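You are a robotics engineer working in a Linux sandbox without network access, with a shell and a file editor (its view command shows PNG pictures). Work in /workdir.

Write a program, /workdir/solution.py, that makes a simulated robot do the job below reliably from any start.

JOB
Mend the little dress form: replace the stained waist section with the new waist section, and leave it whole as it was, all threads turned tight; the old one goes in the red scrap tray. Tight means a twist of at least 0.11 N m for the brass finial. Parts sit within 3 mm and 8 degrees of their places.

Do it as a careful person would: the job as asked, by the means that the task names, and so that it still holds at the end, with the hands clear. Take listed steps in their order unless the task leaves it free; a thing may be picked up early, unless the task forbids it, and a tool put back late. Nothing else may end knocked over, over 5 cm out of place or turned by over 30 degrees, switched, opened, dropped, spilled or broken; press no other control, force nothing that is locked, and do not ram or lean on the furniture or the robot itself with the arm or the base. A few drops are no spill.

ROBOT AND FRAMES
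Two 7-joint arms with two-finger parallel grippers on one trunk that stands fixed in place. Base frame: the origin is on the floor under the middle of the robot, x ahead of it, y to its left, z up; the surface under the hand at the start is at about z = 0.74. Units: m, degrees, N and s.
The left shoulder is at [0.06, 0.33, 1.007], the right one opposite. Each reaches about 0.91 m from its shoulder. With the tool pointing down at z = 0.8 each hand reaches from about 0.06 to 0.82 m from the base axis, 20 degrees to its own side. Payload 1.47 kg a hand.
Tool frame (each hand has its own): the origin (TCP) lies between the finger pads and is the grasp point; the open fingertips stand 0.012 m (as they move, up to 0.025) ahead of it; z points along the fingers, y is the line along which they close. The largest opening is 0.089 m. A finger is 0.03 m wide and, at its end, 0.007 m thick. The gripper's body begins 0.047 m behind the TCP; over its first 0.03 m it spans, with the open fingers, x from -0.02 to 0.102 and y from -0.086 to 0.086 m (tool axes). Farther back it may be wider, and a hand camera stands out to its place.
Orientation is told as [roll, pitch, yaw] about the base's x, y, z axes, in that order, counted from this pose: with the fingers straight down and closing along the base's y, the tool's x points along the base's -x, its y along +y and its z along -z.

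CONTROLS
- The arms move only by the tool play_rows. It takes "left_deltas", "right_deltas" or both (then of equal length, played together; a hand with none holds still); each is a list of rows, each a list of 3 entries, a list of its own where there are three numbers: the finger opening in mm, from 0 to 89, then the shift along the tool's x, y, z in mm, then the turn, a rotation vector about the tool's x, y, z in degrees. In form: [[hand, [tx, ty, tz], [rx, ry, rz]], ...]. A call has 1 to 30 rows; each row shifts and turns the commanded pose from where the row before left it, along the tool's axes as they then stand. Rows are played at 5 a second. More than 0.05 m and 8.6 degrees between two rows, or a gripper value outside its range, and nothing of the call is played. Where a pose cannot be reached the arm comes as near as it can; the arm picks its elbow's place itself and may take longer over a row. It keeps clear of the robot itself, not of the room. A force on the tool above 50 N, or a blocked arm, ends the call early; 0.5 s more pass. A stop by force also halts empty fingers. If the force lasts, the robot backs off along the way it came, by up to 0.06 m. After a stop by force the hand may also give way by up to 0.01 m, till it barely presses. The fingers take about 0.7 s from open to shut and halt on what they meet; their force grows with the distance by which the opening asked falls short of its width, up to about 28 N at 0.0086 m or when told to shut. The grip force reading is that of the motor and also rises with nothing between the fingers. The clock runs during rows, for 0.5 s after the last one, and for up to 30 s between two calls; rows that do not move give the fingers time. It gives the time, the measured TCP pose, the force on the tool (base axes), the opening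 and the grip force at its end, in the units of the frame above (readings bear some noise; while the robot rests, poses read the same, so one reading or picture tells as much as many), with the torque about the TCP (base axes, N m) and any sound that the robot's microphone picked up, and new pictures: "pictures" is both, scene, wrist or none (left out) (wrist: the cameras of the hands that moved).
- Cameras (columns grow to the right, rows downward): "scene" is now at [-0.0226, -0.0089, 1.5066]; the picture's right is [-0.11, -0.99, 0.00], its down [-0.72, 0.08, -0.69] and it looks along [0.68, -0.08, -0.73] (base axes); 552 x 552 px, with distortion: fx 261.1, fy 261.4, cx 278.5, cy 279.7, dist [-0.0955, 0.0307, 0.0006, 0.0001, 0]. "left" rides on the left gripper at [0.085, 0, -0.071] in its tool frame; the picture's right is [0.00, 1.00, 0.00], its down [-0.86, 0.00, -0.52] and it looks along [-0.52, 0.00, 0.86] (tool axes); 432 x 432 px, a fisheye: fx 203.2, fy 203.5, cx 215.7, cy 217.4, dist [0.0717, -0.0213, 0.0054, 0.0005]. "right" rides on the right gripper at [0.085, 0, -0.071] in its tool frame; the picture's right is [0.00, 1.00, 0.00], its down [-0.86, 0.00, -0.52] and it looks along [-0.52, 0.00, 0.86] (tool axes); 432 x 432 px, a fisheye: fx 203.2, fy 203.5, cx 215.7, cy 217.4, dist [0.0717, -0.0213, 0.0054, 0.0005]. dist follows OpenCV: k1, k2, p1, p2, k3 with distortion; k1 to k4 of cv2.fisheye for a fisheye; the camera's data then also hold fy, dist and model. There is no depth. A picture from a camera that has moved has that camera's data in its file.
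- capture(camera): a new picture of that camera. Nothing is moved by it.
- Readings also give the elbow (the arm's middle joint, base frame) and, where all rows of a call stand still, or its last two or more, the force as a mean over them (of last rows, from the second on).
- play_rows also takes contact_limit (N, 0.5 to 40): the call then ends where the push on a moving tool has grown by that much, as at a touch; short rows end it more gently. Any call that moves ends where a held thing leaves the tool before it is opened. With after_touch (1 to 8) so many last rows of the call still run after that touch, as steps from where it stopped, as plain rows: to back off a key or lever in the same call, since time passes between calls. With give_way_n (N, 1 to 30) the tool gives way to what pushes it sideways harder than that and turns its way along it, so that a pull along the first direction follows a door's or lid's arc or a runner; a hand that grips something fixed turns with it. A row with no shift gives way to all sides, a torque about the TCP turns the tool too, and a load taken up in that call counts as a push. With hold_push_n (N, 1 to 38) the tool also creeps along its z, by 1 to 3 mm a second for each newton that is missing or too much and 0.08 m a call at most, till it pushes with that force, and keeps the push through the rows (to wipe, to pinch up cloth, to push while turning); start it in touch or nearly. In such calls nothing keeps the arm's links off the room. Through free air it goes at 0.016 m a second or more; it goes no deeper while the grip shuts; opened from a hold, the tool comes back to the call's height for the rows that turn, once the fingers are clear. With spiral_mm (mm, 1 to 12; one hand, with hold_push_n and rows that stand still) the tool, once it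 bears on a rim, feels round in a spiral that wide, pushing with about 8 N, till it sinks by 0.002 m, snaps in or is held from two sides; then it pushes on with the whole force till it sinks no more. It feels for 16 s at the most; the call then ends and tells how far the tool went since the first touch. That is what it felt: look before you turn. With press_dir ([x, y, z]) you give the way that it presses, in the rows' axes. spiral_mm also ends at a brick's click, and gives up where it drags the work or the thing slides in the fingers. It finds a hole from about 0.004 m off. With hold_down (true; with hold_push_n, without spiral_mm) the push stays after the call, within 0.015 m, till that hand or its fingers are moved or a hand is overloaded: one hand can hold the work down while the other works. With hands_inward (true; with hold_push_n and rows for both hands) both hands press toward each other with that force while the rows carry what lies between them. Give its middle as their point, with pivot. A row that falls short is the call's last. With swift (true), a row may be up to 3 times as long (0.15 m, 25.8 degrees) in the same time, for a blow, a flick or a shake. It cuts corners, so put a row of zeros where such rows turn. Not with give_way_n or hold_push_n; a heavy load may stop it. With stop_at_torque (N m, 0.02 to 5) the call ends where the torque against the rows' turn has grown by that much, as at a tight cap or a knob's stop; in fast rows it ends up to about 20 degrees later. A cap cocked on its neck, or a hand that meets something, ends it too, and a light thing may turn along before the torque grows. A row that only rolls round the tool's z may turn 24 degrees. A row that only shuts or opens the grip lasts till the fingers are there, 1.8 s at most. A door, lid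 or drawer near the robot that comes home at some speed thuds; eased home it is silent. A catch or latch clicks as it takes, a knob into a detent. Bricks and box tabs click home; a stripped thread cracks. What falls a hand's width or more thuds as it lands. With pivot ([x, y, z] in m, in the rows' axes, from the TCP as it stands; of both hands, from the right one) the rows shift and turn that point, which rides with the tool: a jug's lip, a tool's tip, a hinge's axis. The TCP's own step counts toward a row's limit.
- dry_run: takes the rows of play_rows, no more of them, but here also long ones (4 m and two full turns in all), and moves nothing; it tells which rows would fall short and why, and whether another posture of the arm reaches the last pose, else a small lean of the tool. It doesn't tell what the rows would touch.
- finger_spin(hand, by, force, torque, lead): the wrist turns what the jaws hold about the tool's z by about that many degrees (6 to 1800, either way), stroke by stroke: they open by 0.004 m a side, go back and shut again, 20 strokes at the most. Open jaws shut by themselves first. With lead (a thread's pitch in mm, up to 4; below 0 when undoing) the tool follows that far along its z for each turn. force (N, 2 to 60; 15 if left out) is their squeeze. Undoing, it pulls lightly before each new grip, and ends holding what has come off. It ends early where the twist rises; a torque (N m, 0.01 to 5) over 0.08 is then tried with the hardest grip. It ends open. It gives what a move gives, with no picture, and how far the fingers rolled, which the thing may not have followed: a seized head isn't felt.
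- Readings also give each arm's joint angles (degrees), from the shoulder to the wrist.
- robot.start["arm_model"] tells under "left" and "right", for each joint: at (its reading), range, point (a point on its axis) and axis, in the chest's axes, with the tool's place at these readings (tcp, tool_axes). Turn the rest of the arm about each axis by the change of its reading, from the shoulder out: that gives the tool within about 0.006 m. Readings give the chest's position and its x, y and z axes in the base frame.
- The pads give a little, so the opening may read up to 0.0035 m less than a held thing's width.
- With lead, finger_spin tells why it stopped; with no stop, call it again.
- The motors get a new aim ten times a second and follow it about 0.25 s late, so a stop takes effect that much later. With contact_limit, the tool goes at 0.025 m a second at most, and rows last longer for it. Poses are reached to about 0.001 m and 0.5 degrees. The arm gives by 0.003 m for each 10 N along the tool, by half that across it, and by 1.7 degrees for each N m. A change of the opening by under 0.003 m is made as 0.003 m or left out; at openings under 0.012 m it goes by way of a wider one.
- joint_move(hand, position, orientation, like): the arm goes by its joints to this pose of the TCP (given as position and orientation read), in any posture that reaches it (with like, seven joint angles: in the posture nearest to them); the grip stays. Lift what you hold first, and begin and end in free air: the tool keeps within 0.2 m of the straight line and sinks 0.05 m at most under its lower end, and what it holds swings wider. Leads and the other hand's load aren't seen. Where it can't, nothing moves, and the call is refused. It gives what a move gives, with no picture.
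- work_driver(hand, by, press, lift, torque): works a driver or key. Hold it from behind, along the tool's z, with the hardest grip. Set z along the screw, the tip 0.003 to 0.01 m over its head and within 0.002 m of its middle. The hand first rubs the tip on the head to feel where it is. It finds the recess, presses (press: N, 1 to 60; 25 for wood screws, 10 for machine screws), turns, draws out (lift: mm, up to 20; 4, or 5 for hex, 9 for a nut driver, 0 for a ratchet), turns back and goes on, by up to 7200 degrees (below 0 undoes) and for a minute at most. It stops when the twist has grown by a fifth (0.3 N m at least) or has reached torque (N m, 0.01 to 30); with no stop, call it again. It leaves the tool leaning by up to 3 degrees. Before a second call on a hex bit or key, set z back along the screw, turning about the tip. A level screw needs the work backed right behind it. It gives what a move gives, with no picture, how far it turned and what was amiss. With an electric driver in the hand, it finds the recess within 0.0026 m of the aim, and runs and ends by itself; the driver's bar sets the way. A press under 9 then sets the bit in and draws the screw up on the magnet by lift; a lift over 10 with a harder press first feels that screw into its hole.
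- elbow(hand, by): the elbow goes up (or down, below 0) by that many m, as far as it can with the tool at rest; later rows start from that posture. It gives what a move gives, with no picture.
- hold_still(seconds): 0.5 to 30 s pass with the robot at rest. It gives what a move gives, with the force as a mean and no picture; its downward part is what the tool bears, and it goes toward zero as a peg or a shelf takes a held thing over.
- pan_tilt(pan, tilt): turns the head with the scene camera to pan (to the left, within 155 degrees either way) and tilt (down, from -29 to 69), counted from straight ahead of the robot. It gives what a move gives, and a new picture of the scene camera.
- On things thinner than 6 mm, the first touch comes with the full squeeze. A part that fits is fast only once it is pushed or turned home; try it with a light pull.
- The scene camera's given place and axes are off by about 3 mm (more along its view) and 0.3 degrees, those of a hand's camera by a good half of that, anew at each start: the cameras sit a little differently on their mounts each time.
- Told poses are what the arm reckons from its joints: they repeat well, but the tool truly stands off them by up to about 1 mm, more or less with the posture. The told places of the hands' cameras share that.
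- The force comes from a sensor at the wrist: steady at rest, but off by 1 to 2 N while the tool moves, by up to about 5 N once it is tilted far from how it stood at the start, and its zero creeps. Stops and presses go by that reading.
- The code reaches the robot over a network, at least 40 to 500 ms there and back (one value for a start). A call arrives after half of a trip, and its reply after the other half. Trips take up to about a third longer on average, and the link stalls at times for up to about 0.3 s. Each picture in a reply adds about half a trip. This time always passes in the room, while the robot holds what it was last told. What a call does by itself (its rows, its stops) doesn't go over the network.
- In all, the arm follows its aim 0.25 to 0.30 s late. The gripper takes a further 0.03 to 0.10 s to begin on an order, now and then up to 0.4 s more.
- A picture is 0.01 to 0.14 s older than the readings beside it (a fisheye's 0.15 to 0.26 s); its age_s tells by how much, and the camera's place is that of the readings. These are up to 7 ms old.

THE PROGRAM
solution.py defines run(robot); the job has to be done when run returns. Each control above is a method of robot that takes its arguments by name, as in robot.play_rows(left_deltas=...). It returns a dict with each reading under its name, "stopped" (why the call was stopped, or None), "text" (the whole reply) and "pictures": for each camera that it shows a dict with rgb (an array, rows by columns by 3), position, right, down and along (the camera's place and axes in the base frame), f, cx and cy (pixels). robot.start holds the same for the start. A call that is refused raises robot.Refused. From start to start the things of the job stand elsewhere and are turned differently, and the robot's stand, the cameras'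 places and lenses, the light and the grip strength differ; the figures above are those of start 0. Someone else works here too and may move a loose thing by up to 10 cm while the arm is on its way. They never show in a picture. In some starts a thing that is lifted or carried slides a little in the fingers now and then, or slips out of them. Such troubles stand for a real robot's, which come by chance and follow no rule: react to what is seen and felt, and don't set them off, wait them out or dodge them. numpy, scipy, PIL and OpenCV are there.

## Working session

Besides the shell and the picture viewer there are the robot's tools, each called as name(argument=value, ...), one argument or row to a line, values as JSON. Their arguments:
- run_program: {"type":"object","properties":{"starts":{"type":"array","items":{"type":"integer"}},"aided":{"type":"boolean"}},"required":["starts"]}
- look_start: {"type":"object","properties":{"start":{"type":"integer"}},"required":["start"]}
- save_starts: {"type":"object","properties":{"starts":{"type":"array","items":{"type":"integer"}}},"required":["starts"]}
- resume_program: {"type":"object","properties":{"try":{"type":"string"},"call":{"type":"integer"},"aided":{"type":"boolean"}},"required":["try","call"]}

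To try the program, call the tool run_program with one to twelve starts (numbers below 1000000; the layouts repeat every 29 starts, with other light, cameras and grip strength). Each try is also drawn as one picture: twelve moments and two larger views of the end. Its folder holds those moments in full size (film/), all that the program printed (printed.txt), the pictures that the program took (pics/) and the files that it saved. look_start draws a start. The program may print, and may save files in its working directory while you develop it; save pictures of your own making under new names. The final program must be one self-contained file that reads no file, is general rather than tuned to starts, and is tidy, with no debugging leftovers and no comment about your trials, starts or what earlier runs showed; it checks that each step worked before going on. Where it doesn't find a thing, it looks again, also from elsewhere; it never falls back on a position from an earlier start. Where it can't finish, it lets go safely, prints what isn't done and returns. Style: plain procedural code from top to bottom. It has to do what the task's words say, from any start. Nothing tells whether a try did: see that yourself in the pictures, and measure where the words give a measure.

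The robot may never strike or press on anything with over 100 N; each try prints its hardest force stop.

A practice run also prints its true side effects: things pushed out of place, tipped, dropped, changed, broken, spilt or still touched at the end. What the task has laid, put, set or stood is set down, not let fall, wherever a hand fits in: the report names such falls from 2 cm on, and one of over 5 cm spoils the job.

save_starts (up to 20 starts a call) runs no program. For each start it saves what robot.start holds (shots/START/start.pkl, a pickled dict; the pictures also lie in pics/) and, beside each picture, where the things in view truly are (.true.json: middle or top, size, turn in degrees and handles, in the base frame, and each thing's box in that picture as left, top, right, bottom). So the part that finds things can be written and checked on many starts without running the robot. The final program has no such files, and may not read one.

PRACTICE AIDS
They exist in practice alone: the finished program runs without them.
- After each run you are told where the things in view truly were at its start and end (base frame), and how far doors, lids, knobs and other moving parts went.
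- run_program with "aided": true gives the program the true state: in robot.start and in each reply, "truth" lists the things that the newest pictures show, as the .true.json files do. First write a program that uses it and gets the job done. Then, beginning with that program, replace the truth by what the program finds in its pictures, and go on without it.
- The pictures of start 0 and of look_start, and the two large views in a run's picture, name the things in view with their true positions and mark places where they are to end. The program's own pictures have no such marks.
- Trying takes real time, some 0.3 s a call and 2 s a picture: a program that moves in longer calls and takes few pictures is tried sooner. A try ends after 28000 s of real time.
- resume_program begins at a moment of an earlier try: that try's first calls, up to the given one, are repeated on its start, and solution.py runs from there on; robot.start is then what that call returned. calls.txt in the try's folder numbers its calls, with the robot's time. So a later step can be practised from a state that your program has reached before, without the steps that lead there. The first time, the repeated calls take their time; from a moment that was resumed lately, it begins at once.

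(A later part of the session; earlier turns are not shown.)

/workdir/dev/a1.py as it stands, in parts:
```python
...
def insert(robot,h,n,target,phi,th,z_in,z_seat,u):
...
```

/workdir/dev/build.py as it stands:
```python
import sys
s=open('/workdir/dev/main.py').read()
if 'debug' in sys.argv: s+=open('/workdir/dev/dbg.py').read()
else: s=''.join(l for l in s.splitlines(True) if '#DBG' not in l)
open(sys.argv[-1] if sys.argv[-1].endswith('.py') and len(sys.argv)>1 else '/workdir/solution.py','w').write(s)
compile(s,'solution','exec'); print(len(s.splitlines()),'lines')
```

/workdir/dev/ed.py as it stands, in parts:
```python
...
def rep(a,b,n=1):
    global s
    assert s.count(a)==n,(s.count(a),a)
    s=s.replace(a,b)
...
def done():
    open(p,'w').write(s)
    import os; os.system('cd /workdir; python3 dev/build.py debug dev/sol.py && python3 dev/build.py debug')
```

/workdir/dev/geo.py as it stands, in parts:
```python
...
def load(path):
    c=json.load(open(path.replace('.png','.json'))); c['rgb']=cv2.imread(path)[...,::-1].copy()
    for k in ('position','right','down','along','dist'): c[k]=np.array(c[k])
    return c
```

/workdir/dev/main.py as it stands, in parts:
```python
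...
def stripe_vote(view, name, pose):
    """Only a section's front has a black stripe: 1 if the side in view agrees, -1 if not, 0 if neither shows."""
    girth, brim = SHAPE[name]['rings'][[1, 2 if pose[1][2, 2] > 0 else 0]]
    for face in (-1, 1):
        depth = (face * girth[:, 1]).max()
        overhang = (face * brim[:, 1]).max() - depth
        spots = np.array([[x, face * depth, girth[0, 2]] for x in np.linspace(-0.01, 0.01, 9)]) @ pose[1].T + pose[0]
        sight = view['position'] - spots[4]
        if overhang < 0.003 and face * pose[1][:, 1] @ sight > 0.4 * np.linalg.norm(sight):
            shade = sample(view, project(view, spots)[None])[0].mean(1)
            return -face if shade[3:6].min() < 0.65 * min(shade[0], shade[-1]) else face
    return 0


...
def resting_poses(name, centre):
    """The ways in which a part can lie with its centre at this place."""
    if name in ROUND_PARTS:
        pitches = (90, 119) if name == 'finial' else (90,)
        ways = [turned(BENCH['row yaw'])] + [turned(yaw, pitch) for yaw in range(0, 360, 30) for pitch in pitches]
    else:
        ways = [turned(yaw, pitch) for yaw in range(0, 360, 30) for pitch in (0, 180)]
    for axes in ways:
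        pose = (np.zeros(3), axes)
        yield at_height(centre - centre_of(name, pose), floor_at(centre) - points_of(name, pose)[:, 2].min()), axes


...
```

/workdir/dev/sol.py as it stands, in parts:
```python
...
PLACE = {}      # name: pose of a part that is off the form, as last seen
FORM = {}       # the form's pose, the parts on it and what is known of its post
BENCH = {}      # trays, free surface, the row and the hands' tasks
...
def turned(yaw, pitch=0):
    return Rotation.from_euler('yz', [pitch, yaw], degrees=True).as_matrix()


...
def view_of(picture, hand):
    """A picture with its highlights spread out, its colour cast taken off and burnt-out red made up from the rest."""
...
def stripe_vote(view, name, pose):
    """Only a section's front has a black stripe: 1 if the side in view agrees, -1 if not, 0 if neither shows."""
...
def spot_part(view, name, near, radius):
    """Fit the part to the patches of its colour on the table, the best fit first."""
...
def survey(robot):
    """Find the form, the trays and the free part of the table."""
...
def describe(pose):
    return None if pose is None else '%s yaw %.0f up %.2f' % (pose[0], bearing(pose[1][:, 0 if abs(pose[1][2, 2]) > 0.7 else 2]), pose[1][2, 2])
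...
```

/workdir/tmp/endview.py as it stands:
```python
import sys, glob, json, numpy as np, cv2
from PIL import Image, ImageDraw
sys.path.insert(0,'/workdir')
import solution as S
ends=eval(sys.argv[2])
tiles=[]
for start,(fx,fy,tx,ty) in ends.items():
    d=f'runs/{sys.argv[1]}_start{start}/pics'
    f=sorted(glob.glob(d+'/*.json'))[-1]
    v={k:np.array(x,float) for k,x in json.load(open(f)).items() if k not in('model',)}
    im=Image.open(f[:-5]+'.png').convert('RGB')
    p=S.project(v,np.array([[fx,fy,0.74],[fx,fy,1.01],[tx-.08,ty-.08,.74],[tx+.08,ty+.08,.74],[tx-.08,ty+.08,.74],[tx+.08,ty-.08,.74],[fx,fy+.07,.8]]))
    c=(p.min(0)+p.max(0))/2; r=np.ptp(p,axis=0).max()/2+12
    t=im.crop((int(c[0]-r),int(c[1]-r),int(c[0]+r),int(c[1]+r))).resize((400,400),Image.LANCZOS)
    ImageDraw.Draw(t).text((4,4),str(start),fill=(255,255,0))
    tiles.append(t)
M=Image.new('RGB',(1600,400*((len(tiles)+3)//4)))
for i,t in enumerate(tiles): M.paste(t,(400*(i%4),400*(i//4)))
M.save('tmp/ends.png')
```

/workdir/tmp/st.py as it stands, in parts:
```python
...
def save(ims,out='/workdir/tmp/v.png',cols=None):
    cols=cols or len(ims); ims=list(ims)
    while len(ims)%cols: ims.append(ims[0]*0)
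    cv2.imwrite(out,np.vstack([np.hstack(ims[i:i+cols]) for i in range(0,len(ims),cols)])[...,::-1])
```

```bash
cd /workdir && ls runs/086_start4034 && ls runs/086_start4034/pics/*.png | wc -l && python3 - <<'EOF'
import glob,json,numpy as np
fs=sorted(glob.glob('runs/086_start4034/pics/*.json'))
for f in fs[28:]:
    v=json.load(open(f)); print(f.split('/')[-1], np.round(v['position'],3), np.round(v['along'],2))
EOF
cat tmp/o1.py
```

```text
calls.txt
film
film.png
pics
printed.txt
solution.py
122
207_left.json [0.353 0.202 1.124] [ 0.14 -0.46 -0.88]
215_left.json [0.347 0.014 0.937] [-0.   -0.48 -0.88]
218_left.json [0.478 0.145 1.153] [ 0.15 -0.46 -0.88]
222_left.json [0.486 0.115 0.996] [ 0.15 -0.46 -0.88]
228_left.json [0.351 0.202 1.124] [ 0.15 -0.46 -0.88]
236_left.json [0.348 0.114 0.936] [-0.01 -0.48 -0.88]
239_left.json [0.48  0.145 1.153] [ 0.14 -0.47 -0.87]
242_left.json [0.489 0.115 0.974] [ 0.14 -0.46 -0.88]
249_left.json [0.351 0.202 1.124] [ 0.15 -0.47 -0.87]
254_left.json [0.353 0.202 1.124] [ 0.14 -0.47 -0.87]
258_left.json [0.336 0.285 1.16 ] [ 0.51  0.09 -0.85]
261_left.json [0.226 0.132 0.942] [ 0.49  0.14 -0.86]
265_left.json [0.342 0.254 0.893] [ 0.16 -0.49 -0.86]
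270_left.json [0.389 0.09  0.897] [-0.16  0.49 -0.86]
272_left.json [0.39  0.091 0.837] [-0.16  0.49 -0.86]
283_left.json [0.353 0.268 0.897] [-0.02 -0.52 -0.85]
287_left.json [0.203 0.179 0.941] [ 0.52  0.   -0.86]
291_left.json [0.349 0.096 0.893] [ 0.01  0.52 -0.85]
293_left.json [0.349 0.097 0.835] [ 0.01  0.51 -0.86]
303_left.json [0.353 0.201 1.125] [ 0.14 -0.46 -0.88]
306_left.json [0.336 0.286 1.16 ] [ 0.51  0.09 -0.86]
309_left.json [0.204 0.204 0.94 ] [ 0.51 -0.08 -0.86]
312_left.json [0.335 0.098 0.892] [ 0.09  0.51 -0.86]
318_left.json [0.352 0.202 1.125] [ 0.14 -0.46 -0.88]
321_left.json [0.336 0.285 1.16 ] [ 0.51  0.09 -0.86]
324_left.json [0.258 0.207 0.942] [ 0.5  -0.12 -0.86]
327_left.json [0.39  0.132 0.928] [ 0.03  0.1  -0.99]
330_left.json [0.388 0.134 0.929] [ 0.02  0.1  -0.99]
332_left.json [0.388 0.133 0.87 ] [ 0.02  0.11 -0.99]
343_left.json [0.348 0.222 0.935] [-0.   -0.11 -0.99]
348_left.json [0.203 0.179 0.94 ] [ 0.52 -0.   -0.86]
351_left.json [0.349 0.096 0.895] [ 0.    0.52 -0.86]
353_left.json [0.349 0.096 0.835] [ 0.    0.52 -0.86]
364_left.json [0.346 0.265 0.895] [ 0.   -0.51 -0.86]
368_left.json [0.199 0.18  0.942] [ 0.52 -0.   -0.86]
371_left.json [0.349 0.096 0.894] [ 0.    0.52 -0.85]
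374_left.json [0.35  0.098 0.896] [-0.03  0.52 -0.86]
376_left.json [0.35  0.098 0.837] [-0.02  0.52 -0.86]
387_left.json [0.348 0.264 0.897] [-0.   -0.52 -0.85]
391_left.json [0.204 0.182 0.941] [ 0.51 -0.   -0.86]
395_left.json [0.346 0.096 0.897] [ 0.02  0.52 -0.85]
397_left.json [0.346 0.096 0.836] [ 0.02  0.51 -0.86]
406_left.json [0.352 0.202 1.123] [ 0.15 -0.46 -0.87]
409_left.json [0.337 0.284 1.162] [ 0.5   0.1  -0.86]
414_left.json [0.312 0.323 0.941] [ 0.13 -0.5  -0.85]
418_left.json [0.268 0.157 0.896] [ 0.49  0.15 -0.86]
420_left.json [0.266 0.158 0.836] [ 0.5   0.14 -0.86]
431_left.json [0.349 0.267 0.899] [-0.01 -0.52 -0.86]
435_left.json [0.202 0.18  0.942] [ 0.52 -0.01 -0.86]
438_left.json [0.346 0.094 0.894] [ 0.02  0.52 -0.85]
440_left.json [0.346 0.095 0.835] [ 0.02  0.51 -0.86]
451_left.json [0.346 0.266 0.897] [-0.   -0.52 -0.86]
455_left.json [0.201 0.179 0.94 ] [ 0.51 -0.   -0.86]
458_left.json [0.348 0.096 0.894] [-0.    0.52 -0.85]
461_left.json [0.35  0.097 0.897] [-0.03  0.51 -0.86]
463_left.json [0.35  0.098 0.837] [-0.03  0.51 -0.86]
473_left.json [0.347 0.265 0.898] [ 0.   -0.52 -0.85]
477_left.json [0.203 0.179 0.941] [ 0.52  0.   -0.86]
480_left.json [0.347 0.096 0.895] [ 0.01  0.52 -0.85]
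482_left.json [0.347 0.096 0.836] [ 0.01  0.51 -0.86]
493_left.json [0.344 0.267 0.896] [ 0.01 -0.52 -0.86]
497_left.json [0.202 0.178 0.939] [ 0.51  0.   -0.86]
500_left.json [0.348 0.096 0.893] [ 0.    0.52 -0.85]
503_left.json [0.351 0.097 0.897] [-0.03  0.52 -0.86]
505_left.json [0.351 0.097 0.838] [-0.03  0.52 -0.86]
515_left.json [0.352 0.203 1.125] [ 0.14 -0.46 -0.88]
518_left.json [0.337 0.286 1.161] [ 0.51  0.09 -0.86]
521_left.json [0.203 0.196 0.94 ] [ 0.52 -0.05 -0.85]
524_left.json [0.33  0.097 0.895] [ 0.11  0.51 -0.85]
526_left.json [0.33  0.097 0.836] [ 0.12  0.5  -0.86]
537_left.json [0.344 0.266 0.896] [ 0.01 -0.52 -0.86]
541_left.json [0.2   0.178 0.94 ] [ 0.51  0.01 -0.86]
544_left.json [0.348 0.095 0.894] [-0.01  0.52 -0.85]
547_left.json [0.349 0.097 0.897] [-0.02  0.51 -0.86]
549_left.json [0.35  0.097 0.837] [-0.03  0.51 -0.86]
558_left.json [0.349 0.265 0.898] [-0.01 -0.52 -0.86]
563_left.json [0.203 0.18  0.94 ] [ 0.52 -0.01 -0.86]
566_left.json [0.347 0.095 0.895] [ 0.02  0.52 -0.85]
568_left.json [0.347 0.095 0.836] [ 0.02  0.51 -0.86]
578_left.json [0.344 0.265 0.896] [ 0.   -0.52 -0.85]
582_left.json [0.2   0.179 0.942] [ 0.52  0.   -0.85]
585_left.json [0.349 0.095 0.895] [-0.    0.51 -0.86]
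589_left.json [0.348 0.096 0.896] [-0.02  0.52 -0.85]
591_left.json [0.348 0.096 0.836] [-0.02  0.52 -0.85]
601_left.json [0.349 0.264 0.898] [-0.01 -0.52 -0.86]
605_left.json [0.203 0.179 0.94 ] [ 0.51  0.   -0.86]
608_left.json [0.348 0.095 0.896] [ 0.01  0.52 -0.86]
610_left.json [0.349 0.095 0.834] [ 0.01  0.52 -0.86]
621_left.json [0.343 0.266 0.895] [ 0.01 -0.52 -0.86]
625_left.json [0.199 0.182 0.942] [ 0.52 -0.01 -0.86]
628_left.json [0.348 0.097 0.895] [-0.    0.51 -0.86]
630_left.json [0.348 0.096 0.835] [-0.    0.52 -0.85]
640_left.json [0.348 0.265 0.896] [-0.02 -0.52 -0.86]
645_left.json [0.201 0.183 0.939] [ 0.51 -0.02 -0.86]
import sys,json,types,numpy as np
from PIL import Image
sys.path.insert(0,'/workdir/dev'); import sol as S
S.say=lambda *a,**k: print(' '.join(str(x) for x in a).replace('np.float64','').replace('array',''))
d='/workdir/runs/075_start4005/pics/'
def pic(n): return dict(json.load(open(d+n+'.json')),rgb=np.array(Image.open(d+n+'.png').convert('RGB')))
S.survey(types.SimpleNamespace(start={'pictures':{h:pic('000_'+h) for h in('left','right')}}))
print(S.LENS)
S.BENCH['row yaw']=-90
for n,pose in (('014_left',(np.array([.623,.264,.744]),S.turned(-86))),('215_left',(np.array([.623,.264,.744]),S.turned(-86))),('474_left',(np.array([.347,.181,.74]),S.turned(-90))),('483_left',(np.array([.347,.181,.74]),S.turned(-90))),('480_left',(np.array([.347,.181,.74]),S.turned(-90)))):
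    p=pic(n); v=S.view_of(p,'left')
    pts=np.array([[x,y,.022] for x in(-.02,.02) for y in(-.012,.012)]+[[.015,-.022,.011],[-.015,-.022,.011]])@pose[1].T+pose[0]
    px=S.project(v,pts).round().astype(int)
    print(n,[p['rgb'][y,x].tolist() for x,y in px],[round(float(S.likeness(v['rgb'][y,x],'cream')),2) for x,y in px])
    f=S.fit(v,S.SHAPE['new waist'],pose,S.LEVEL); print('  direct',S.describe(f[0]),round(f[1],2))
    like=S.colour_patches(v,'new waist')*(S.apart(S.GRID,pose[0])<0.06); print('  patch',like.max().round(2),[(S.describe(a),round(b,2)) for a,b in S.spot_part(v,'new waist',pose[0],0.06)])
```

View /workdir/runs/086_start4034/film.png

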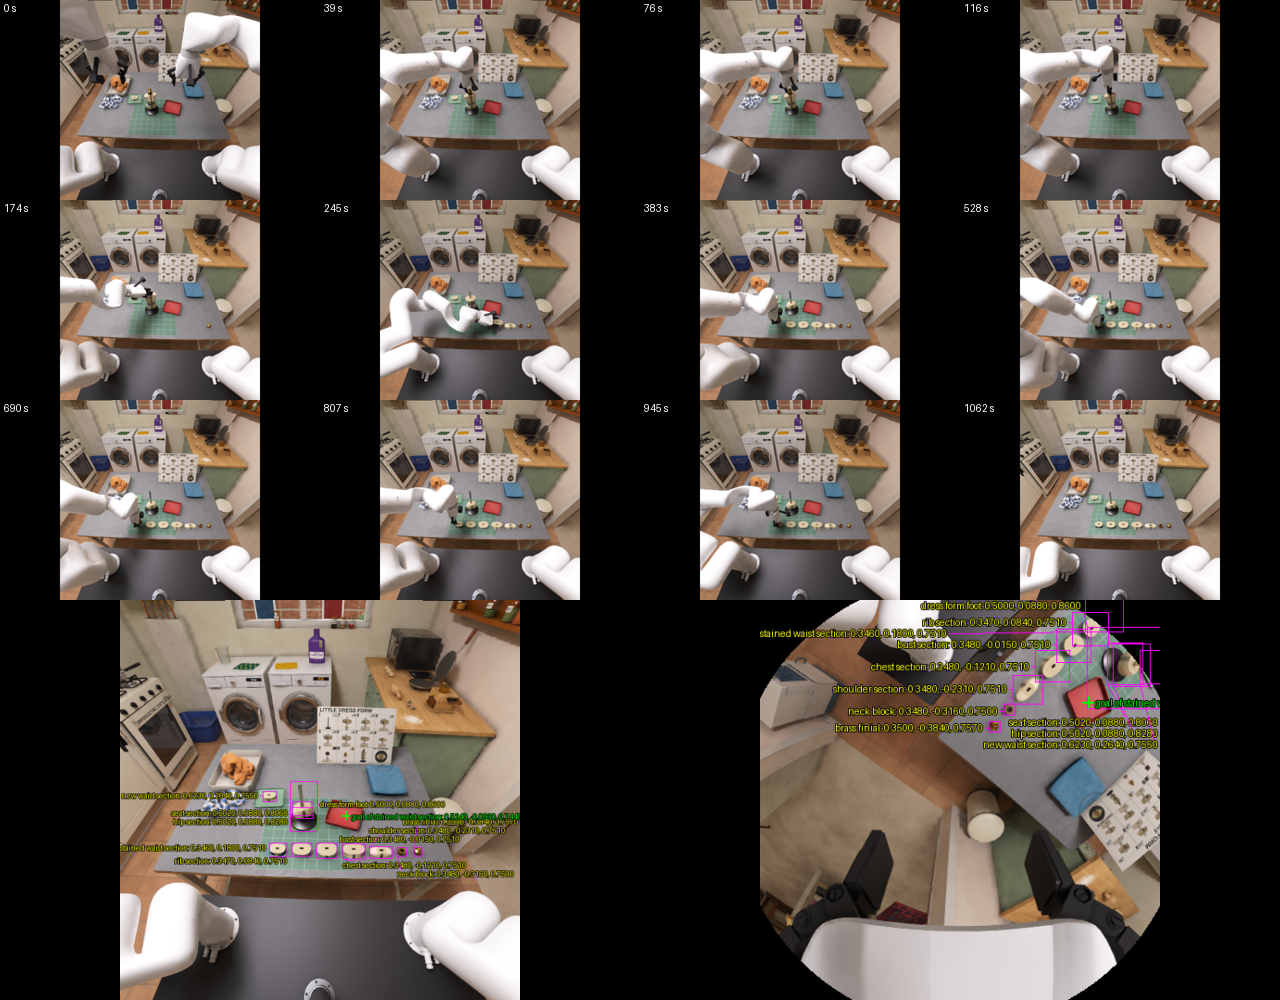

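```bash
cd /workdir && python3 - <<'EOF'
from PIL import Image, ImageDraw
d='runs/086_start4034/pics/'
ns=[242,249,254,258,261,265,270,283,287,291,293,348]
M=Image.new('RGB',(432*4,432*3))
for i,n in enumerate(ns):
    t=Image.open(d+f'{n}_left.png').convert('RGB'); ImageDraw.Draw(t).text((4,4),str(n),fill=(255,255,0)); M.paste(t,(432*(i%4),432*(i//4)))
M.save('tmp/m.png')
EOF
sed -n 225,275p runs/086_start4034/calls.txt | cut -c1-100 | paste - - - 
```

```text
225 347.8 s play_rows	226 348.9 s dry_run	227 355.5 s play_rows
228 359.2 s play_rows	229 360.0 s play_rows	230 360.3 s dry_run
231 366.9 s play_rows	232 368.4 s play_rows	233 369.2 s play_rows
234 372.5 s play_rows	235 373.4 s play_rows	236 374.7 s play_rows
237 375.9 s play_rows	238 376.1 s dry_run	239 382.8 s play_rows
240 383.8 s play_rows	241 386.7 s play_rows	242 387.5 s play_rows
243 388.6 s play_rows	244 389.8 s play_rows	245 390.6 s play_rows
246 390.9 s dry_run	247 397.5 s play_rows	248 400.0 s play_rows
249 400.8 s play_rows	250 401.9 s dry_run	251 405.2 s play_rows
252 406.0 s play_rows	253 409.1 s play_rows	254 409.9 s play_rows
255 411.3 s play_rows	256 412.5 s play_rows	257 412.7 s dry_run
258 419.2 s play_rows	259 420.6 s play_rows	260 422.1 s play_rows
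261 422.2 s dry_run	262 427.9 s play_rows	263 428.9 s play_rows
264 429.1 s dry_run	265 433.2 s play_rows	266 434.0 s play_rows
267 436.2 s dry_run	268 438.4 s play_rows	269 439.2 s play_rows
270 439.9 s dry_run	271 443.1 s play_rows	272 443.9 s play_rows
273 446.5 s play_rows	274 447.9 s play_rows	275 448.1 s dry_run
```

View /workdir/tmp/m.png

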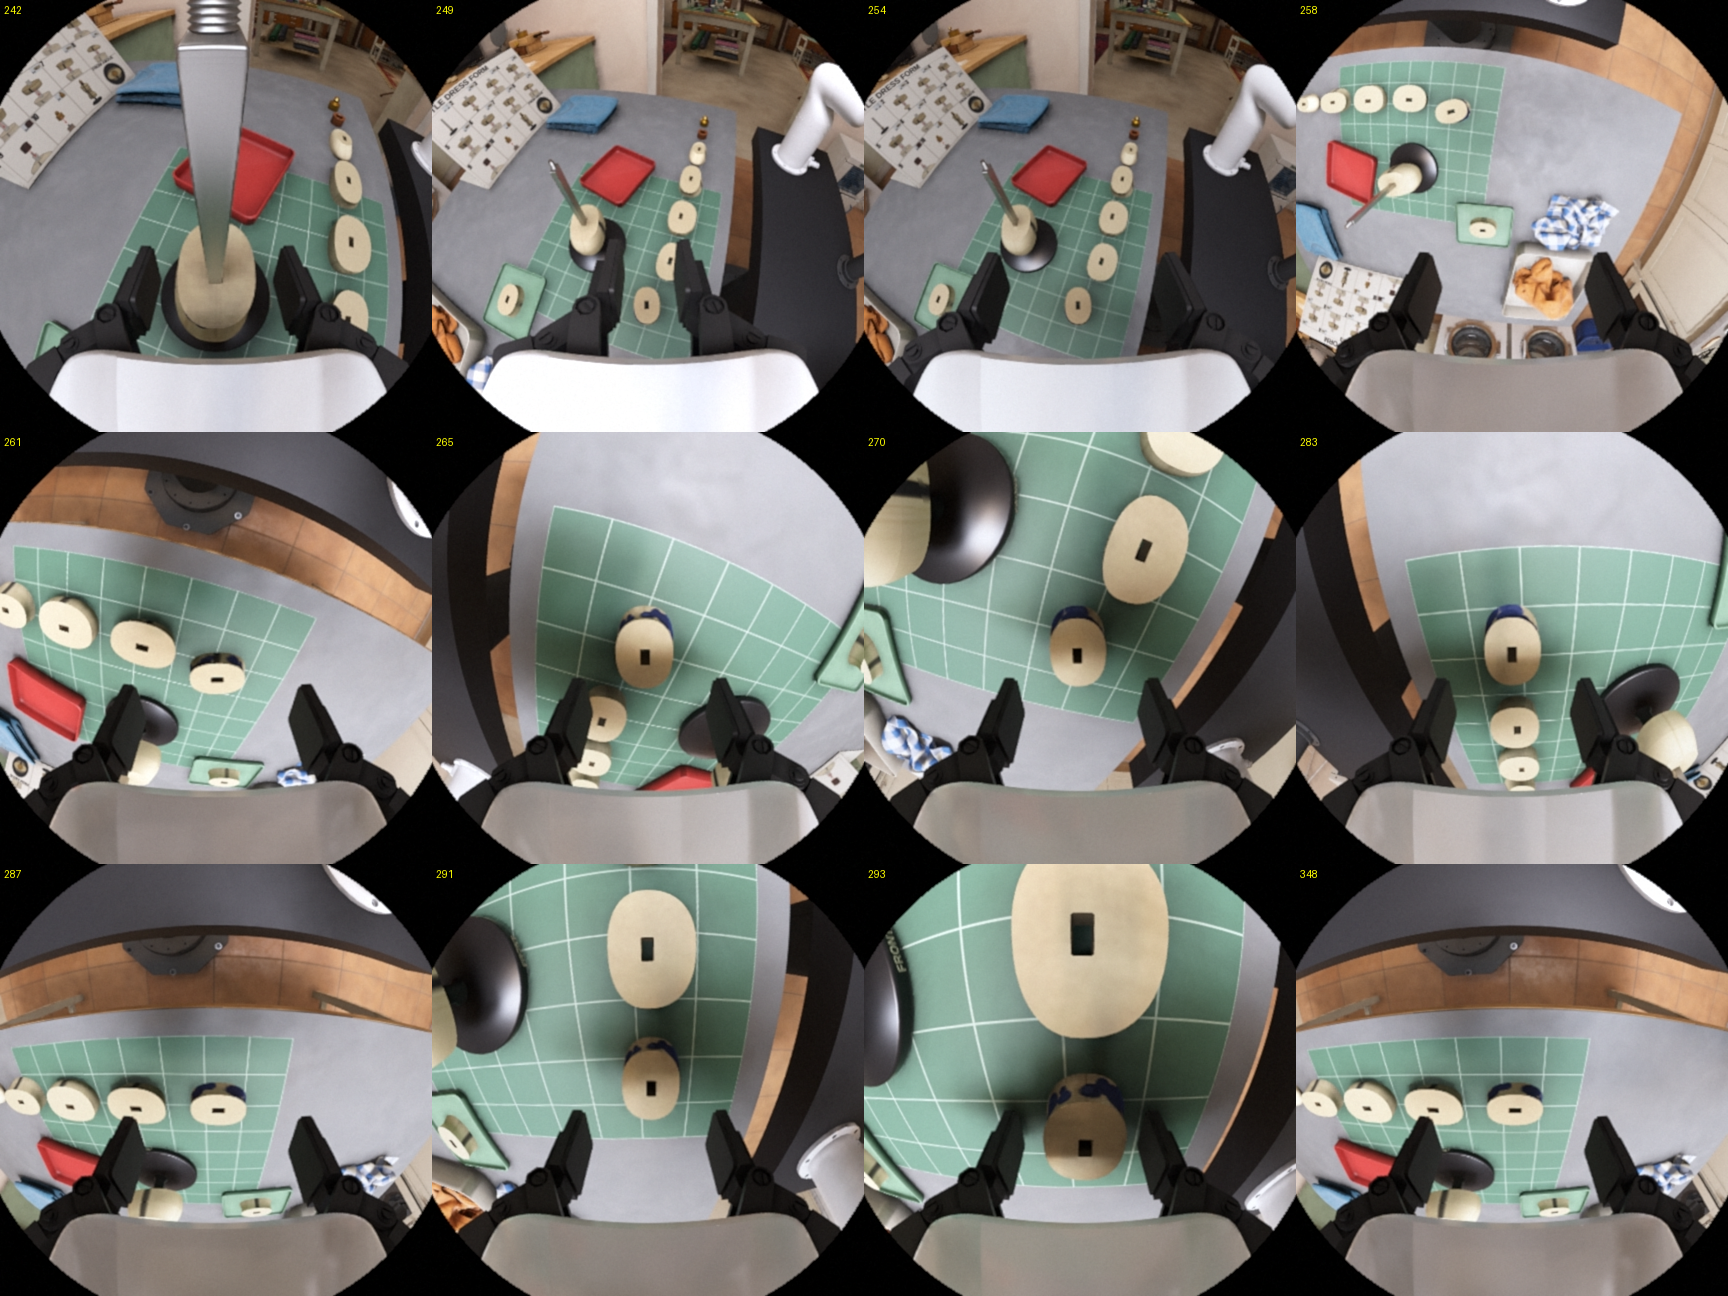

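```bash
cd /workdir && python3 dev/build.py debug dev/sol.py && cat > tmp/o2.py <<'EOF'
import sys,json,types,glob,numpy as np
from PIL import Image
sys.dont_write_bytecode=True
sys.path.insert(0,'/workdir/dev'); import sol as S
S.say=lambda *a,**k: None
d='/workdir/runs/086_start4034/pics/'
def pic(n): return dict(json.load(open(d+n+'.json')),rgb=np.array(Image.open(d+n+'.png').convert('RGB')))
S.survey(types.SimpleNamespace(start={'pictures':{h:pic('000_'+h) for h in('left','right')}}))
S.BENCH['row yaw']=-90; S.FORM['parts']=[]
for n,y in (('rib',.084),('bust',-.015),('chest',-.121),('shoulder',-.231)): S.PLACE[n]=(np.array([.349,y,.74]),S.turned(-90))
for f in sorted(glob.glob(d+'*_left.json')):
    n=f.split('/')[-1][:-5]
    if 258<=int(n[:3])<=int(sys.argv[1]):
        v=S.view_of(pic(n),'left')
        r=S.spot_part(v,'old waist',np.array([.35,.18,.74]),0.06)
        print(n,v['position'].round(2),[(S.describe(a),round(float(b),2),S.stripe_vote(v,'old waist',a)) for a,b in r])
EOF
python3 tmp/o2.py 440; grep -c DBG solution.py
```

```text
1581 lines
258_left [0.34 0.29 1.16] [('[0.3651 0.1738 0.7391] yaw -72 up 1.00', 0.76, 0)]
261_left [0.23 0.13 0.94] [('[0.3683 0.1744 0.7373] yaw 107 up 1.00', 0.79, 1), ('[0.3439 0.1215 0.7397] yaw 126 up 1.00', 0.13, 0)]
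265_left [0.34 0.25 0.89] [('[0.3662 0.174  0.7416] yaw -72 up 1.00', 0.79, 0), ('[0.3413 0.1267 0.7401] yaw -71 up 1.00', 0.19, 0)]
270_left [0.39 0.09 0.9 ] [('[0.3652 0.173  0.7411] yaw -72 up 1.00', 0.79, 0), ('[0.3431 0.125  0.7391] yaw 81 up 1.00', 0.13, 0)]
272_left [0.39 0.09 0.84] [('[0.3652 0.173  0.7408] yaw -72 up 1.00', 0.71, 0), ('[0.3459 0.1244 0.7405] yaw -29 up 1.00', 0.14, 0)]
283_left [0.35 0.27 0.9 ] [('[0.3485 0.1821 0.7413] yaw 87 up 1.00', 0.78, 0), ('[0.3439 0.1267 0.7397] yaw -73 up 1.00', 0.17, 0)]
287_left [0.2  0.18 0.94] [('[0.3498 0.1824 0.7385] yaw 89 up 1.00', 0.71, 1), ('[0.3421 0.1211 0.7398] yaw -47 up 1.00', 0.11, 0)]
291_left [0.35 0.1  0.89] [('[0.3477 0.1813 0.7415] yaw 88 up 1.00', 0.8, 0), ('[0.3459 0.1192 0.7414] yaw 43 up 1.00', 0.14, 0)]
293_left [0.35 0.1  0.83] [('[0.3479 0.1815 0.7409] yaw 88 up 1.00', 0.74, 0), ('[0.3431 0.123  0.7378] yaw -73 up 1.00', 0.14, 0)]
303_left [0.35 0.2  1.12] [('[0.3458 0.1829 0.74  ] yaw -99 up 1.00', 0.93, 0)]
306_left [0.34 0.29 1.16] [('[0.3467 0.184  0.7392] yaw -99 up 1.00', 0.79, 0)]
309_left [0.2  0.2  0.94] [('[0.3502 0.1834 0.7368] yaw 79 up 1.00', 0.7, 1), ('[0.3432 0.1162 0.74  ] yaw -63 up 1.00', 0.13, 0)]
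312_left [0.33 0.1  0.89] [('[0.3975 0.1734 0.7412] yaw -106 up 1.00', 0.74, 0), ('[0.3491 0.1256 0.7405] yaw -179 up 1.00', 0.12, 0)]
318_left [0.35 0.2  1.13] [('[0.398  0.173  0.7388] yaw -104 up 1.00', 0.81, 0)]
321_left [0.34 0.29 1.16] [('[0.3976 0.174  0.7395] yaw -104 up 1.00', 0.78, 0)]
324_left [0.26 0.21 0.94] [('[0.3999 0.1735 0.7387] yaw 75 up 1.00', 0.78, 1), ('[0.349  0.1253 0.7401] yaw 1 up 1.00', 0.11, 0)]
327_left [0.39 0.13 0.93] [('[0.398  0.1759 0.7543] yaw -105 up -1.00', 0.89, 0)]
330_left [0.39 0.13 0.93] [('[0.3982 0.1756 0.7541] yaw -105 up -1.00', 0.88, 0)]
332_left [0.39 0.13 0.87] [('[0.3983 0.1761 0.7563] yaw -105 up -1.00', 0.84, 0), ('[0.3465 0.1235 0.74  ] yaw 92 up 1.00', 0.1, 0)]
343_left [0.35 0.22 0.94] [('[0.3482 0.1786 0.7546] yaw 89 up -1.00', 0.87, 0), ('[0.3405 0.1211 0.74  ] yaw 112 up 1.00', 0.18, 0)]
348_left [0.2  0.18 0.94] [('[0.3497 0.1819 0.739 ] yaw 90 up 1.00', 0.72, 1), ('[0.3489 0.1248 0.7403] yaw 1 up 1.00', 0.12, 0)]
351_left [0.35 0.1  0.89] [('[0.3478 0.1806 0.7421] yaw 90 up 1.00', 0.77, 0), ('[0.3487 0.1226 0.7408] yaw 25 up 1.00', 0.15, 0)]
353_left [0.35 0.1  0.83] [('[0.3477 0.1805 0.7416] yaw 89 up 1.00', 0.76, 0), ('[0.3443 0.123  0.7378] yaw 116 up 1.00', 0.13, 0)]
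364_left [0.35 0.27 0.9 ] [('[0.3463 0.1815 0.7418] yaw -90 up 1.00', 0.79, 0), ('[0.341  0.1271 0.7401] yaw 109 up 1.00', 0.17, 0)]
368_left [0.2  0.18 0.94] [('[0.3487 0.1816 0.7378] yaw 90 up 1.00', 0.8, 1), ('[0.3486 0.1248 0.7402] yaw -177 up 1.00', 0.12, 0)]
371_left [0.35 0.1  0.89] [('[0.3459 0.181  0.7413] yaw -91 up 1.00', 0.8, 0), ('[0.3424 0.1247 0.7402] yaw -68 up 1.00', 0.11, 0)]
374_left [0.35 0.1  0.9 ] [('[0.3459 0.1812 0.7409] yaw -91 up 1.00', 0.78, 0), ('[0.3485 0.117  0.741 ] yaw 27 up 1.00', 0.12, 0)]
376_left [0.35 0.1  0.84] [('[0.3462 0.1806 0.7414] yaw -90 up 1.00', 0.71, 0), ('[0.3448 0.1239 0.7426] yaw -82 up 1.00', 0.12, 0)]
387_left [0.35 0.26 0.9 ] [('[0.3484 0.1819 0.7414] yaw 87 up 1.00', 0.78, 0), ('[0.3466 0.1254 0.7384] yaw -90 up 1.00', 0.16, 0)]
391_left [0.2  0.18 0.94] [('[0.349  0.1823 0.7407] yaw 87 up 1.00', 0.71, 1)]
395_left [0.35 0.1  0.9 ] [('[0.3479 0.1812 0.7414] yaw 88 up 1.00', 0.79, 0), ('[0.3485 0.1252 0.7402] yaw 178 up 1.00', 0.14, 0)]
397_left [0.35 0.1  0.84] [('[0.348  0.1811 0.7413] yaw 87 up 1.00', 0.74, 0), ('[0.3435 0.1232 0.7378] yaw -69 up 1.00', 0.12, 0)]
406_left [0.35 0.2  1.12] [('[0.3488 0.1833 0.7411] yaw -165 up 1.00', 0.96, 0)]
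409_left [0.34 0.28 1.16] [('[0.3491 0.1832 0.7387] yaw -166 up 1.00', 0.8, 0)]
414_left [0.31 0.32 0.94] [('[0.3494 0.1826 0.7397] yaw 15 up 1.00', 0.76, 1)]
418_left [0.27 0.16 0.9 ] [('[0.3494 0.1834 0.7415] yaw -166 up 1.00', 0.77, 0), ('[0.3466 0.1179 0.7398] yaw 3 up 1.00', 0.1, 0)]
420_left [0.27 0.16 0.84] [('[0.3497 0.1837 0.7411] yaw -166 up 1.00', 0.69, 0), ('[0.352  0.1204 0.7405] yaw 95 up 1.00', 0.13, 1)]
431_left [0.35 0.27 0.9 ] [('[0.3477 0.1804 0.7415] yaw 86 up 1.00', 0.78, 0), ('[0.3478 0.1238 0.7397] yaw 2 up 1.00', 0.16, 1)]
435_left [0.2  0.18 0.94] [('[0.3492 0.1807 0.7386] yaw 88 up 1.00', 0.71, 1), ('[0.348  0.1246 0.7401] yaw -0 up 1.00', 0.12, 0)]
438_left [0.35 0.09 0.89] [('[0.3469 0.1794 0.7412] yaw 88 up 1.00', 0.79, 0), ('[0.3471 0.1188 0.7409] yaw -148 up 1.00', 0.13, 0)]
440_left [0.35 0.1  0.84] [('[0.3468 0.1796 0.7409] yaw 87 up 1.00', 0.74, 0), ('[0.3503 0.1199 0.7381] yaw -159 up 1.00', 0.13, 0)]
0
```

```bash
cd /workdir && python3 -B tmp/endview.py 086 "{4024:(.588,.051,.55,-.115),4025:(.476,-.018,.513,-.206),4026:(.601,.116,.663,-.061),4027:(.612,-.04,.536,-.205),4028:(.605,.017,.488,-.146),4029:(.61,.105,.62,-.064),4030:(.576,.021,.541,-.15),4031:(.586,.008,.483,-.153),4032:(.559,.029,.482,-.175),4033:(.47,-.019,.523,-.199),4035:(.618,.129,.56,-.048)}"
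```

```text
(no output)
```

View /workdir/tmp/ends.png

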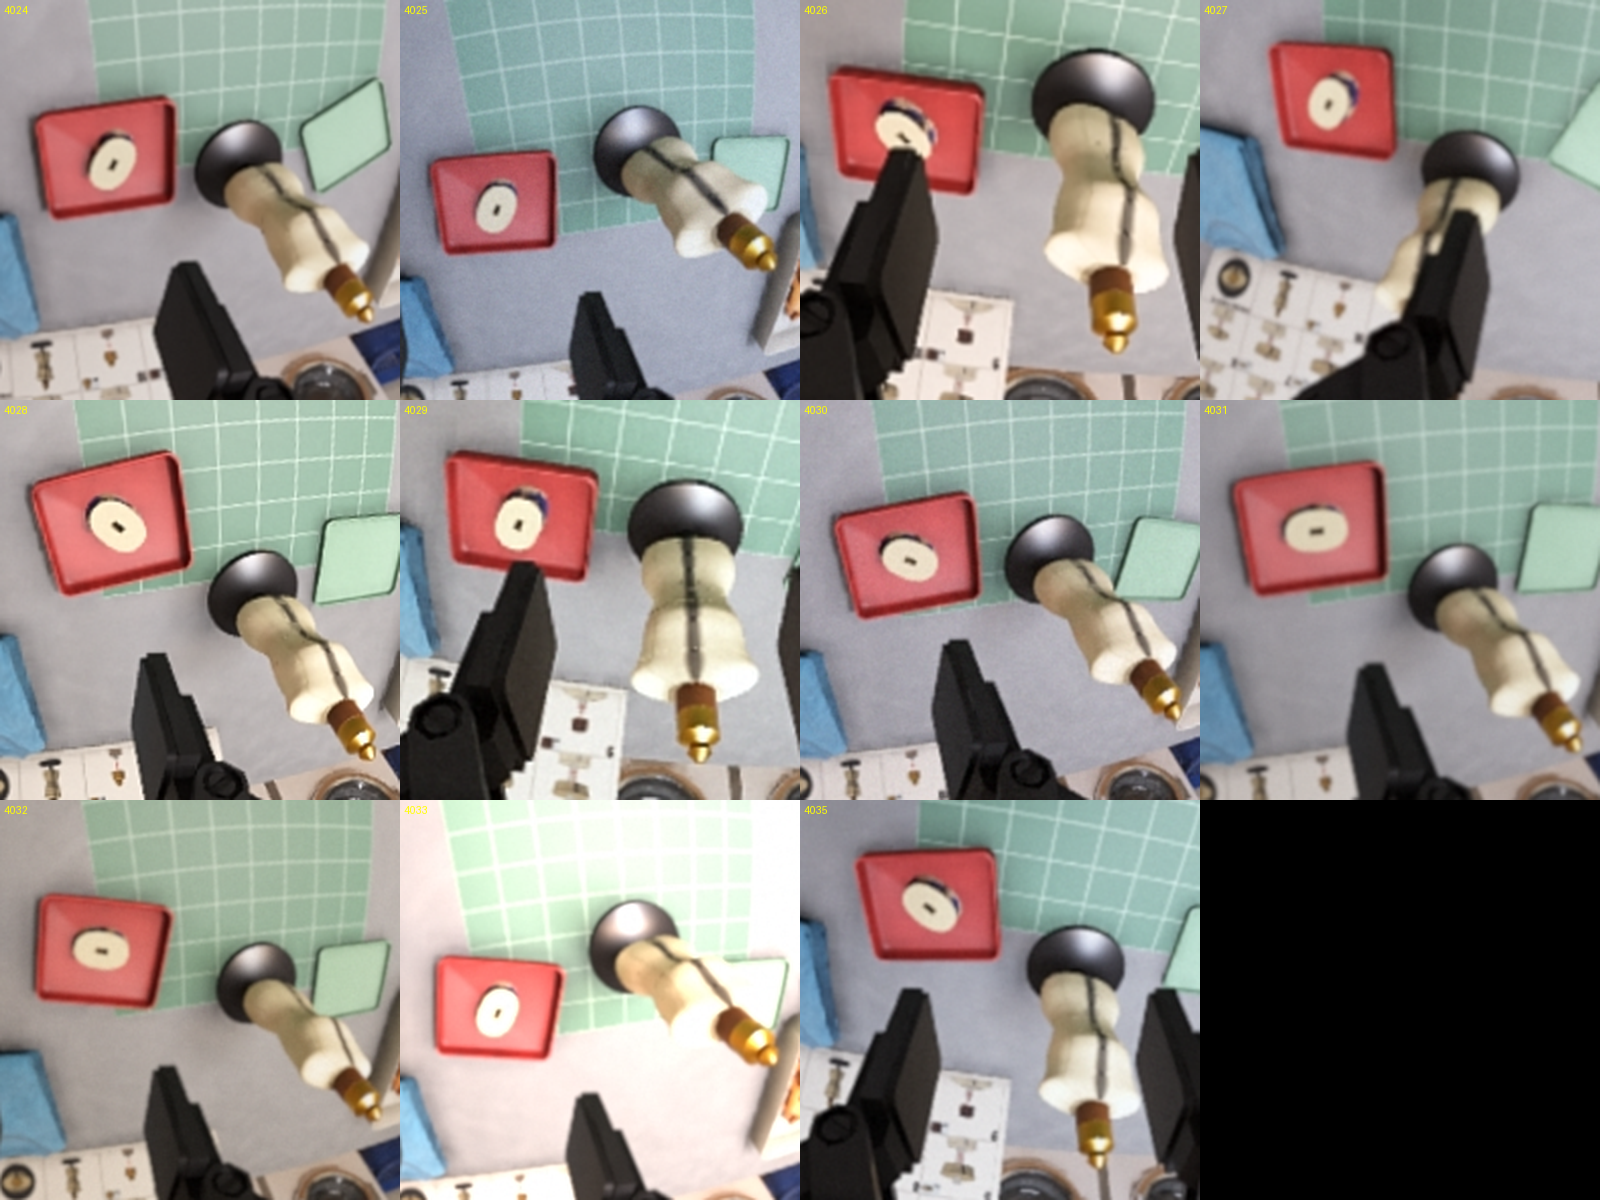

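```bash
cd /workdir/dev && cat ed.py && cat > z7.py <<'EOF'
import ed; from ed import *
rep('''0 if neither shows."""
''','''0 if neither shows."""
    if name == 'old waist':    # stains hide its stripe, and scrap may lie any way round
        return 1
''')
rep('''for pitch in pitches]
    else:
''','''for pitch in pitches]
    elif name == 'old waist':
        ways = [turned(BENCH['row yaw'] + swing) for swing in range(-75, 90, 30)]
    else:
''')
done()
EOF
python3 z7.py && cd .. && python3 tmp/o2.py 440 | cut -c1-100
```

```text
p='/workdir/dev/main.py'; s=open(p).read()
def rep(a,b,n=1):
    global s
    assert s.count(a)==n,(s.count(a),a)
    s=s.replace(a,b)
def between(a,b,new):
    global s
    assert s.count(a)==1,(s.count(a),a)
    i=s.index(a); j=s.index(b,i); s=s[:i]+new+s[j:]
def done():
    open(p,'w').write(s)
    import os; os.system('cd /workdir; python3 dev/build.py debug dev/sol.py && python3 dev/build.py debug')
1585 lines
1585 lines
258_left [0.34 0.29 1.16] [('[0.3651 0.1738 0.7391] yaw -72 up 1.00', 0.76, 1)]
261_left [0.23 0.13 0.94] [('[0.3667 0.1741 0.7395] yaw -72 up 1.00', 0.84, 1), ('[0.3433 0.1222 0.7
265_left [0.34 0.25 0.89] [('[0.3662 0.174  0.7416] yaw -72 up 1.00', 0.79, 1), ('[0.3412 0.1265 0.7
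270_left [0.39 0.09 0.9 ] [('[0.3652 0.173  0.7411] yaw -72 up 1.00', 0.79, 1), ('[0.3432 0.1249 0.7
272_left [0.39 0.09 0.84] [('[0.3652 0.173  0.7408] yaw -72 up 1.00', 0.71, 1), ('[0.3449 0.1242 0.7
283_left [0.35 0.27 0.9 ] [('[0.3491 0.1813 0.7404] yaw -91 up 1.00', 0.64, 1), ('[0.3444 0.1263 0.7
287_left [0.2  0.18 0.94] [('[0.3486 0.1824 0.7403] yaw -91 up 1.00', 0.68, 1), ('[0.3424 0.1212 0.7
291_left [0.35 0.1  0.89] [('[0.3484 0.1818 0.7409] yaw -92 up 1.00', 0.68, 1), ('[0.346  0.1192 0.7
293_left [0.35 0.1  0.83] [('[0.3487 0.182  0.7406] yaw -92 up 1.00', 0.61, 1), ('[0.3439 0.1231 0.7
303_left [0.35 0.2  1.12] [('[0.3458 0.183  0.7399] yaw -98 up 1.00', 0.93, 1)]
306_left [0.34 0.29 1.16] [('[0.3467 0.1841 0.7392] yaw -98 up 1.00', 0.79, 1)]
309_left [0.2  0.2  0.94] [('[0.3489 0.1836 0.7385] yaw -101 up 1.00', 0.78, 1), ('[0.345  0.1161 0.
312_left [0.33 0.1  0.89] [('[0.3975 0.1734 0.7412] yaw -106 up 1.00', 0.74, 1), ('[0.352  0.1247 0.
318_left [0.35 0.2  1.13] [('[0.398  0.173  0.7388] yaw -104 up 1.00', 0.81, 1)]
321_left [0.34 0.29 1.16] [('[0.3975 0.1741 0.7396] yaw -102 up 1.00', 0.78, 1)]
324_left [0.26 0.21 0.94] [('[0.3985 0.1738 0.7406] yaw -104 up 1.00', 0.85, 1), ('[0.3454 0.1182 0.
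327_left [0.39 0.13 0.93] [('[0.3977 0.1736 0.7413] yaw -105 up 1.00', 0.87, 1)]
330_left [0.39 0.13 0.93] [('[0.3978 0.1733 0.7414] yaw -105 up 1.00', 0.87, 1)]
332_left [0.39 0.13 0.87] [('[0.3979 0.1735 0.7411] yaw -105 up 1.00', 0.81, 1), ('[0.3481 0.1233 0.
343_left [0.35 0.22 0.94] [('[0.3487 0.1797 0.7396] yaw -90 up 1.00', 0.72, 1), ('[0.3429 0.1218 0.7
348_left [0.2  0.18 0.94] [('[0.3486 0.1819 0.7406] yaw -91 up 1.00', 0.69, 1), ('[0.3435 0.1206 0.7
351_left [0.35 0.1  0.89] [('[0.3485 0.1811 0.7417] yaw -91 up 1.00', 0.69, 1), ('[0.3476 0.1195 0.7
353_left [0.35 0.1  0.83] [('[0.3485 0.1809 0.7413] yaw -91 up 1.00', 0.61, 1), ('[0.3429 0.1233 0.7
364_left [0.35 0.27 0.9 ] [('[0.3463 0.1815 0.7418] yaw -90 up 1.00', 0.79, 1), ('[0.3418 0.1266 0.7
368_left [0.2  0.18 0.94] [('[0.3473 0.1816 0.7398] yaw -90 up 1.00', 0.84, 1), ('[0.3485 0.1249 0.7
371_left [0.35 0.1  0.89] [('[0.346  0.1811 0.7413] yaw -91 up 1.00', 0.8, 1), ('[0.3423 0.1246 0.74
374_left [0.35 0.1  0.9 ] [('[0.3459 0.181  0.7411] yaw -90 up 1.00', 0.79, 1), ('[0.3488 0.117  0.7
376_left [0.35 0.1  0.84] [('[0.3462 0.1806 0.7414] yaw -90 up 1.00', 0.71, 1), ('[0.3447 0.124  0.7
387_left [0.35 0.26 0.9 ] [('[0.3488 0.182  0.7415] yaw -90 up 1.00', 0.65, 1), ('[0.3436 0.127  0.7
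391_left [0.2  0.18 0.94] [('[0.348  0.1823 0.7422] yaw -93 up 1.00', 0.67, 1)]
395_left [0.35 0.1  0.9 ] [('[0.3486 0.1815 0.741 ] yaw -93 up 1.00', 0.7, 1), ('[0.3481 0.1229 0.73
397_left [0.35 0.1  0.84] [('[0.3487 0.1814 0.7412] yaw -94 up 1.00', 0.61, 1), ('[0.344  0.1231 0.7
406_left [0.35 0.2  1.12] [('[0.3488 0.1833 0.7411] yaw -166 up 1.00', 0.96, 1)]
409_left [0.34 0.28 1.16] [('[0.3492 0.1833 0.7389] yaw -165 up 1.00', 0.78, 1)]
414_left [0.31 0.32 0.94] [('[0.349  0.1838 0.7414] yaw -165 up 1.00', 0.81, 1)]
418_left [0.27 0.16 0.9 ] [('[0.3494 0.1834 0.7414] yaw -166 up 1.00', 0.77, 1), ('[0.3464 0.1179 0.
420_left [0.27 0.16 0.84] [('[0.3498 0.1837 0.741 ] yaw -166 up 1.00', 0.69, 1), ('[0.3548 0.1201 0.
431_left [0.35 0.27 0.9 ] [('[0.3481 0.1798 0.7408] yaw -92 up 1.00', 0.66, 1), ('[0.3419 0.1269 0.7
435_left [0.2  0.18 0.94] [('[0.3481 0.1806 0.7402] yaw -93 up 1.00', 0.69, 1), ('[0.3434 0.1204 0.7
438_left [0.35 0.09 0.89] [('[0.3476 0.1799 0.7408] yaw -92 up 1.00', 0.69, 1), ('[0.3462 0.1188 0.7
440_left [0.35 0.1  0.84] [('[0.3476 0.1801 0.7406] yaw -93 up 1.00', 0.62, 1), ('[0.3439 0.1232 0.7
```

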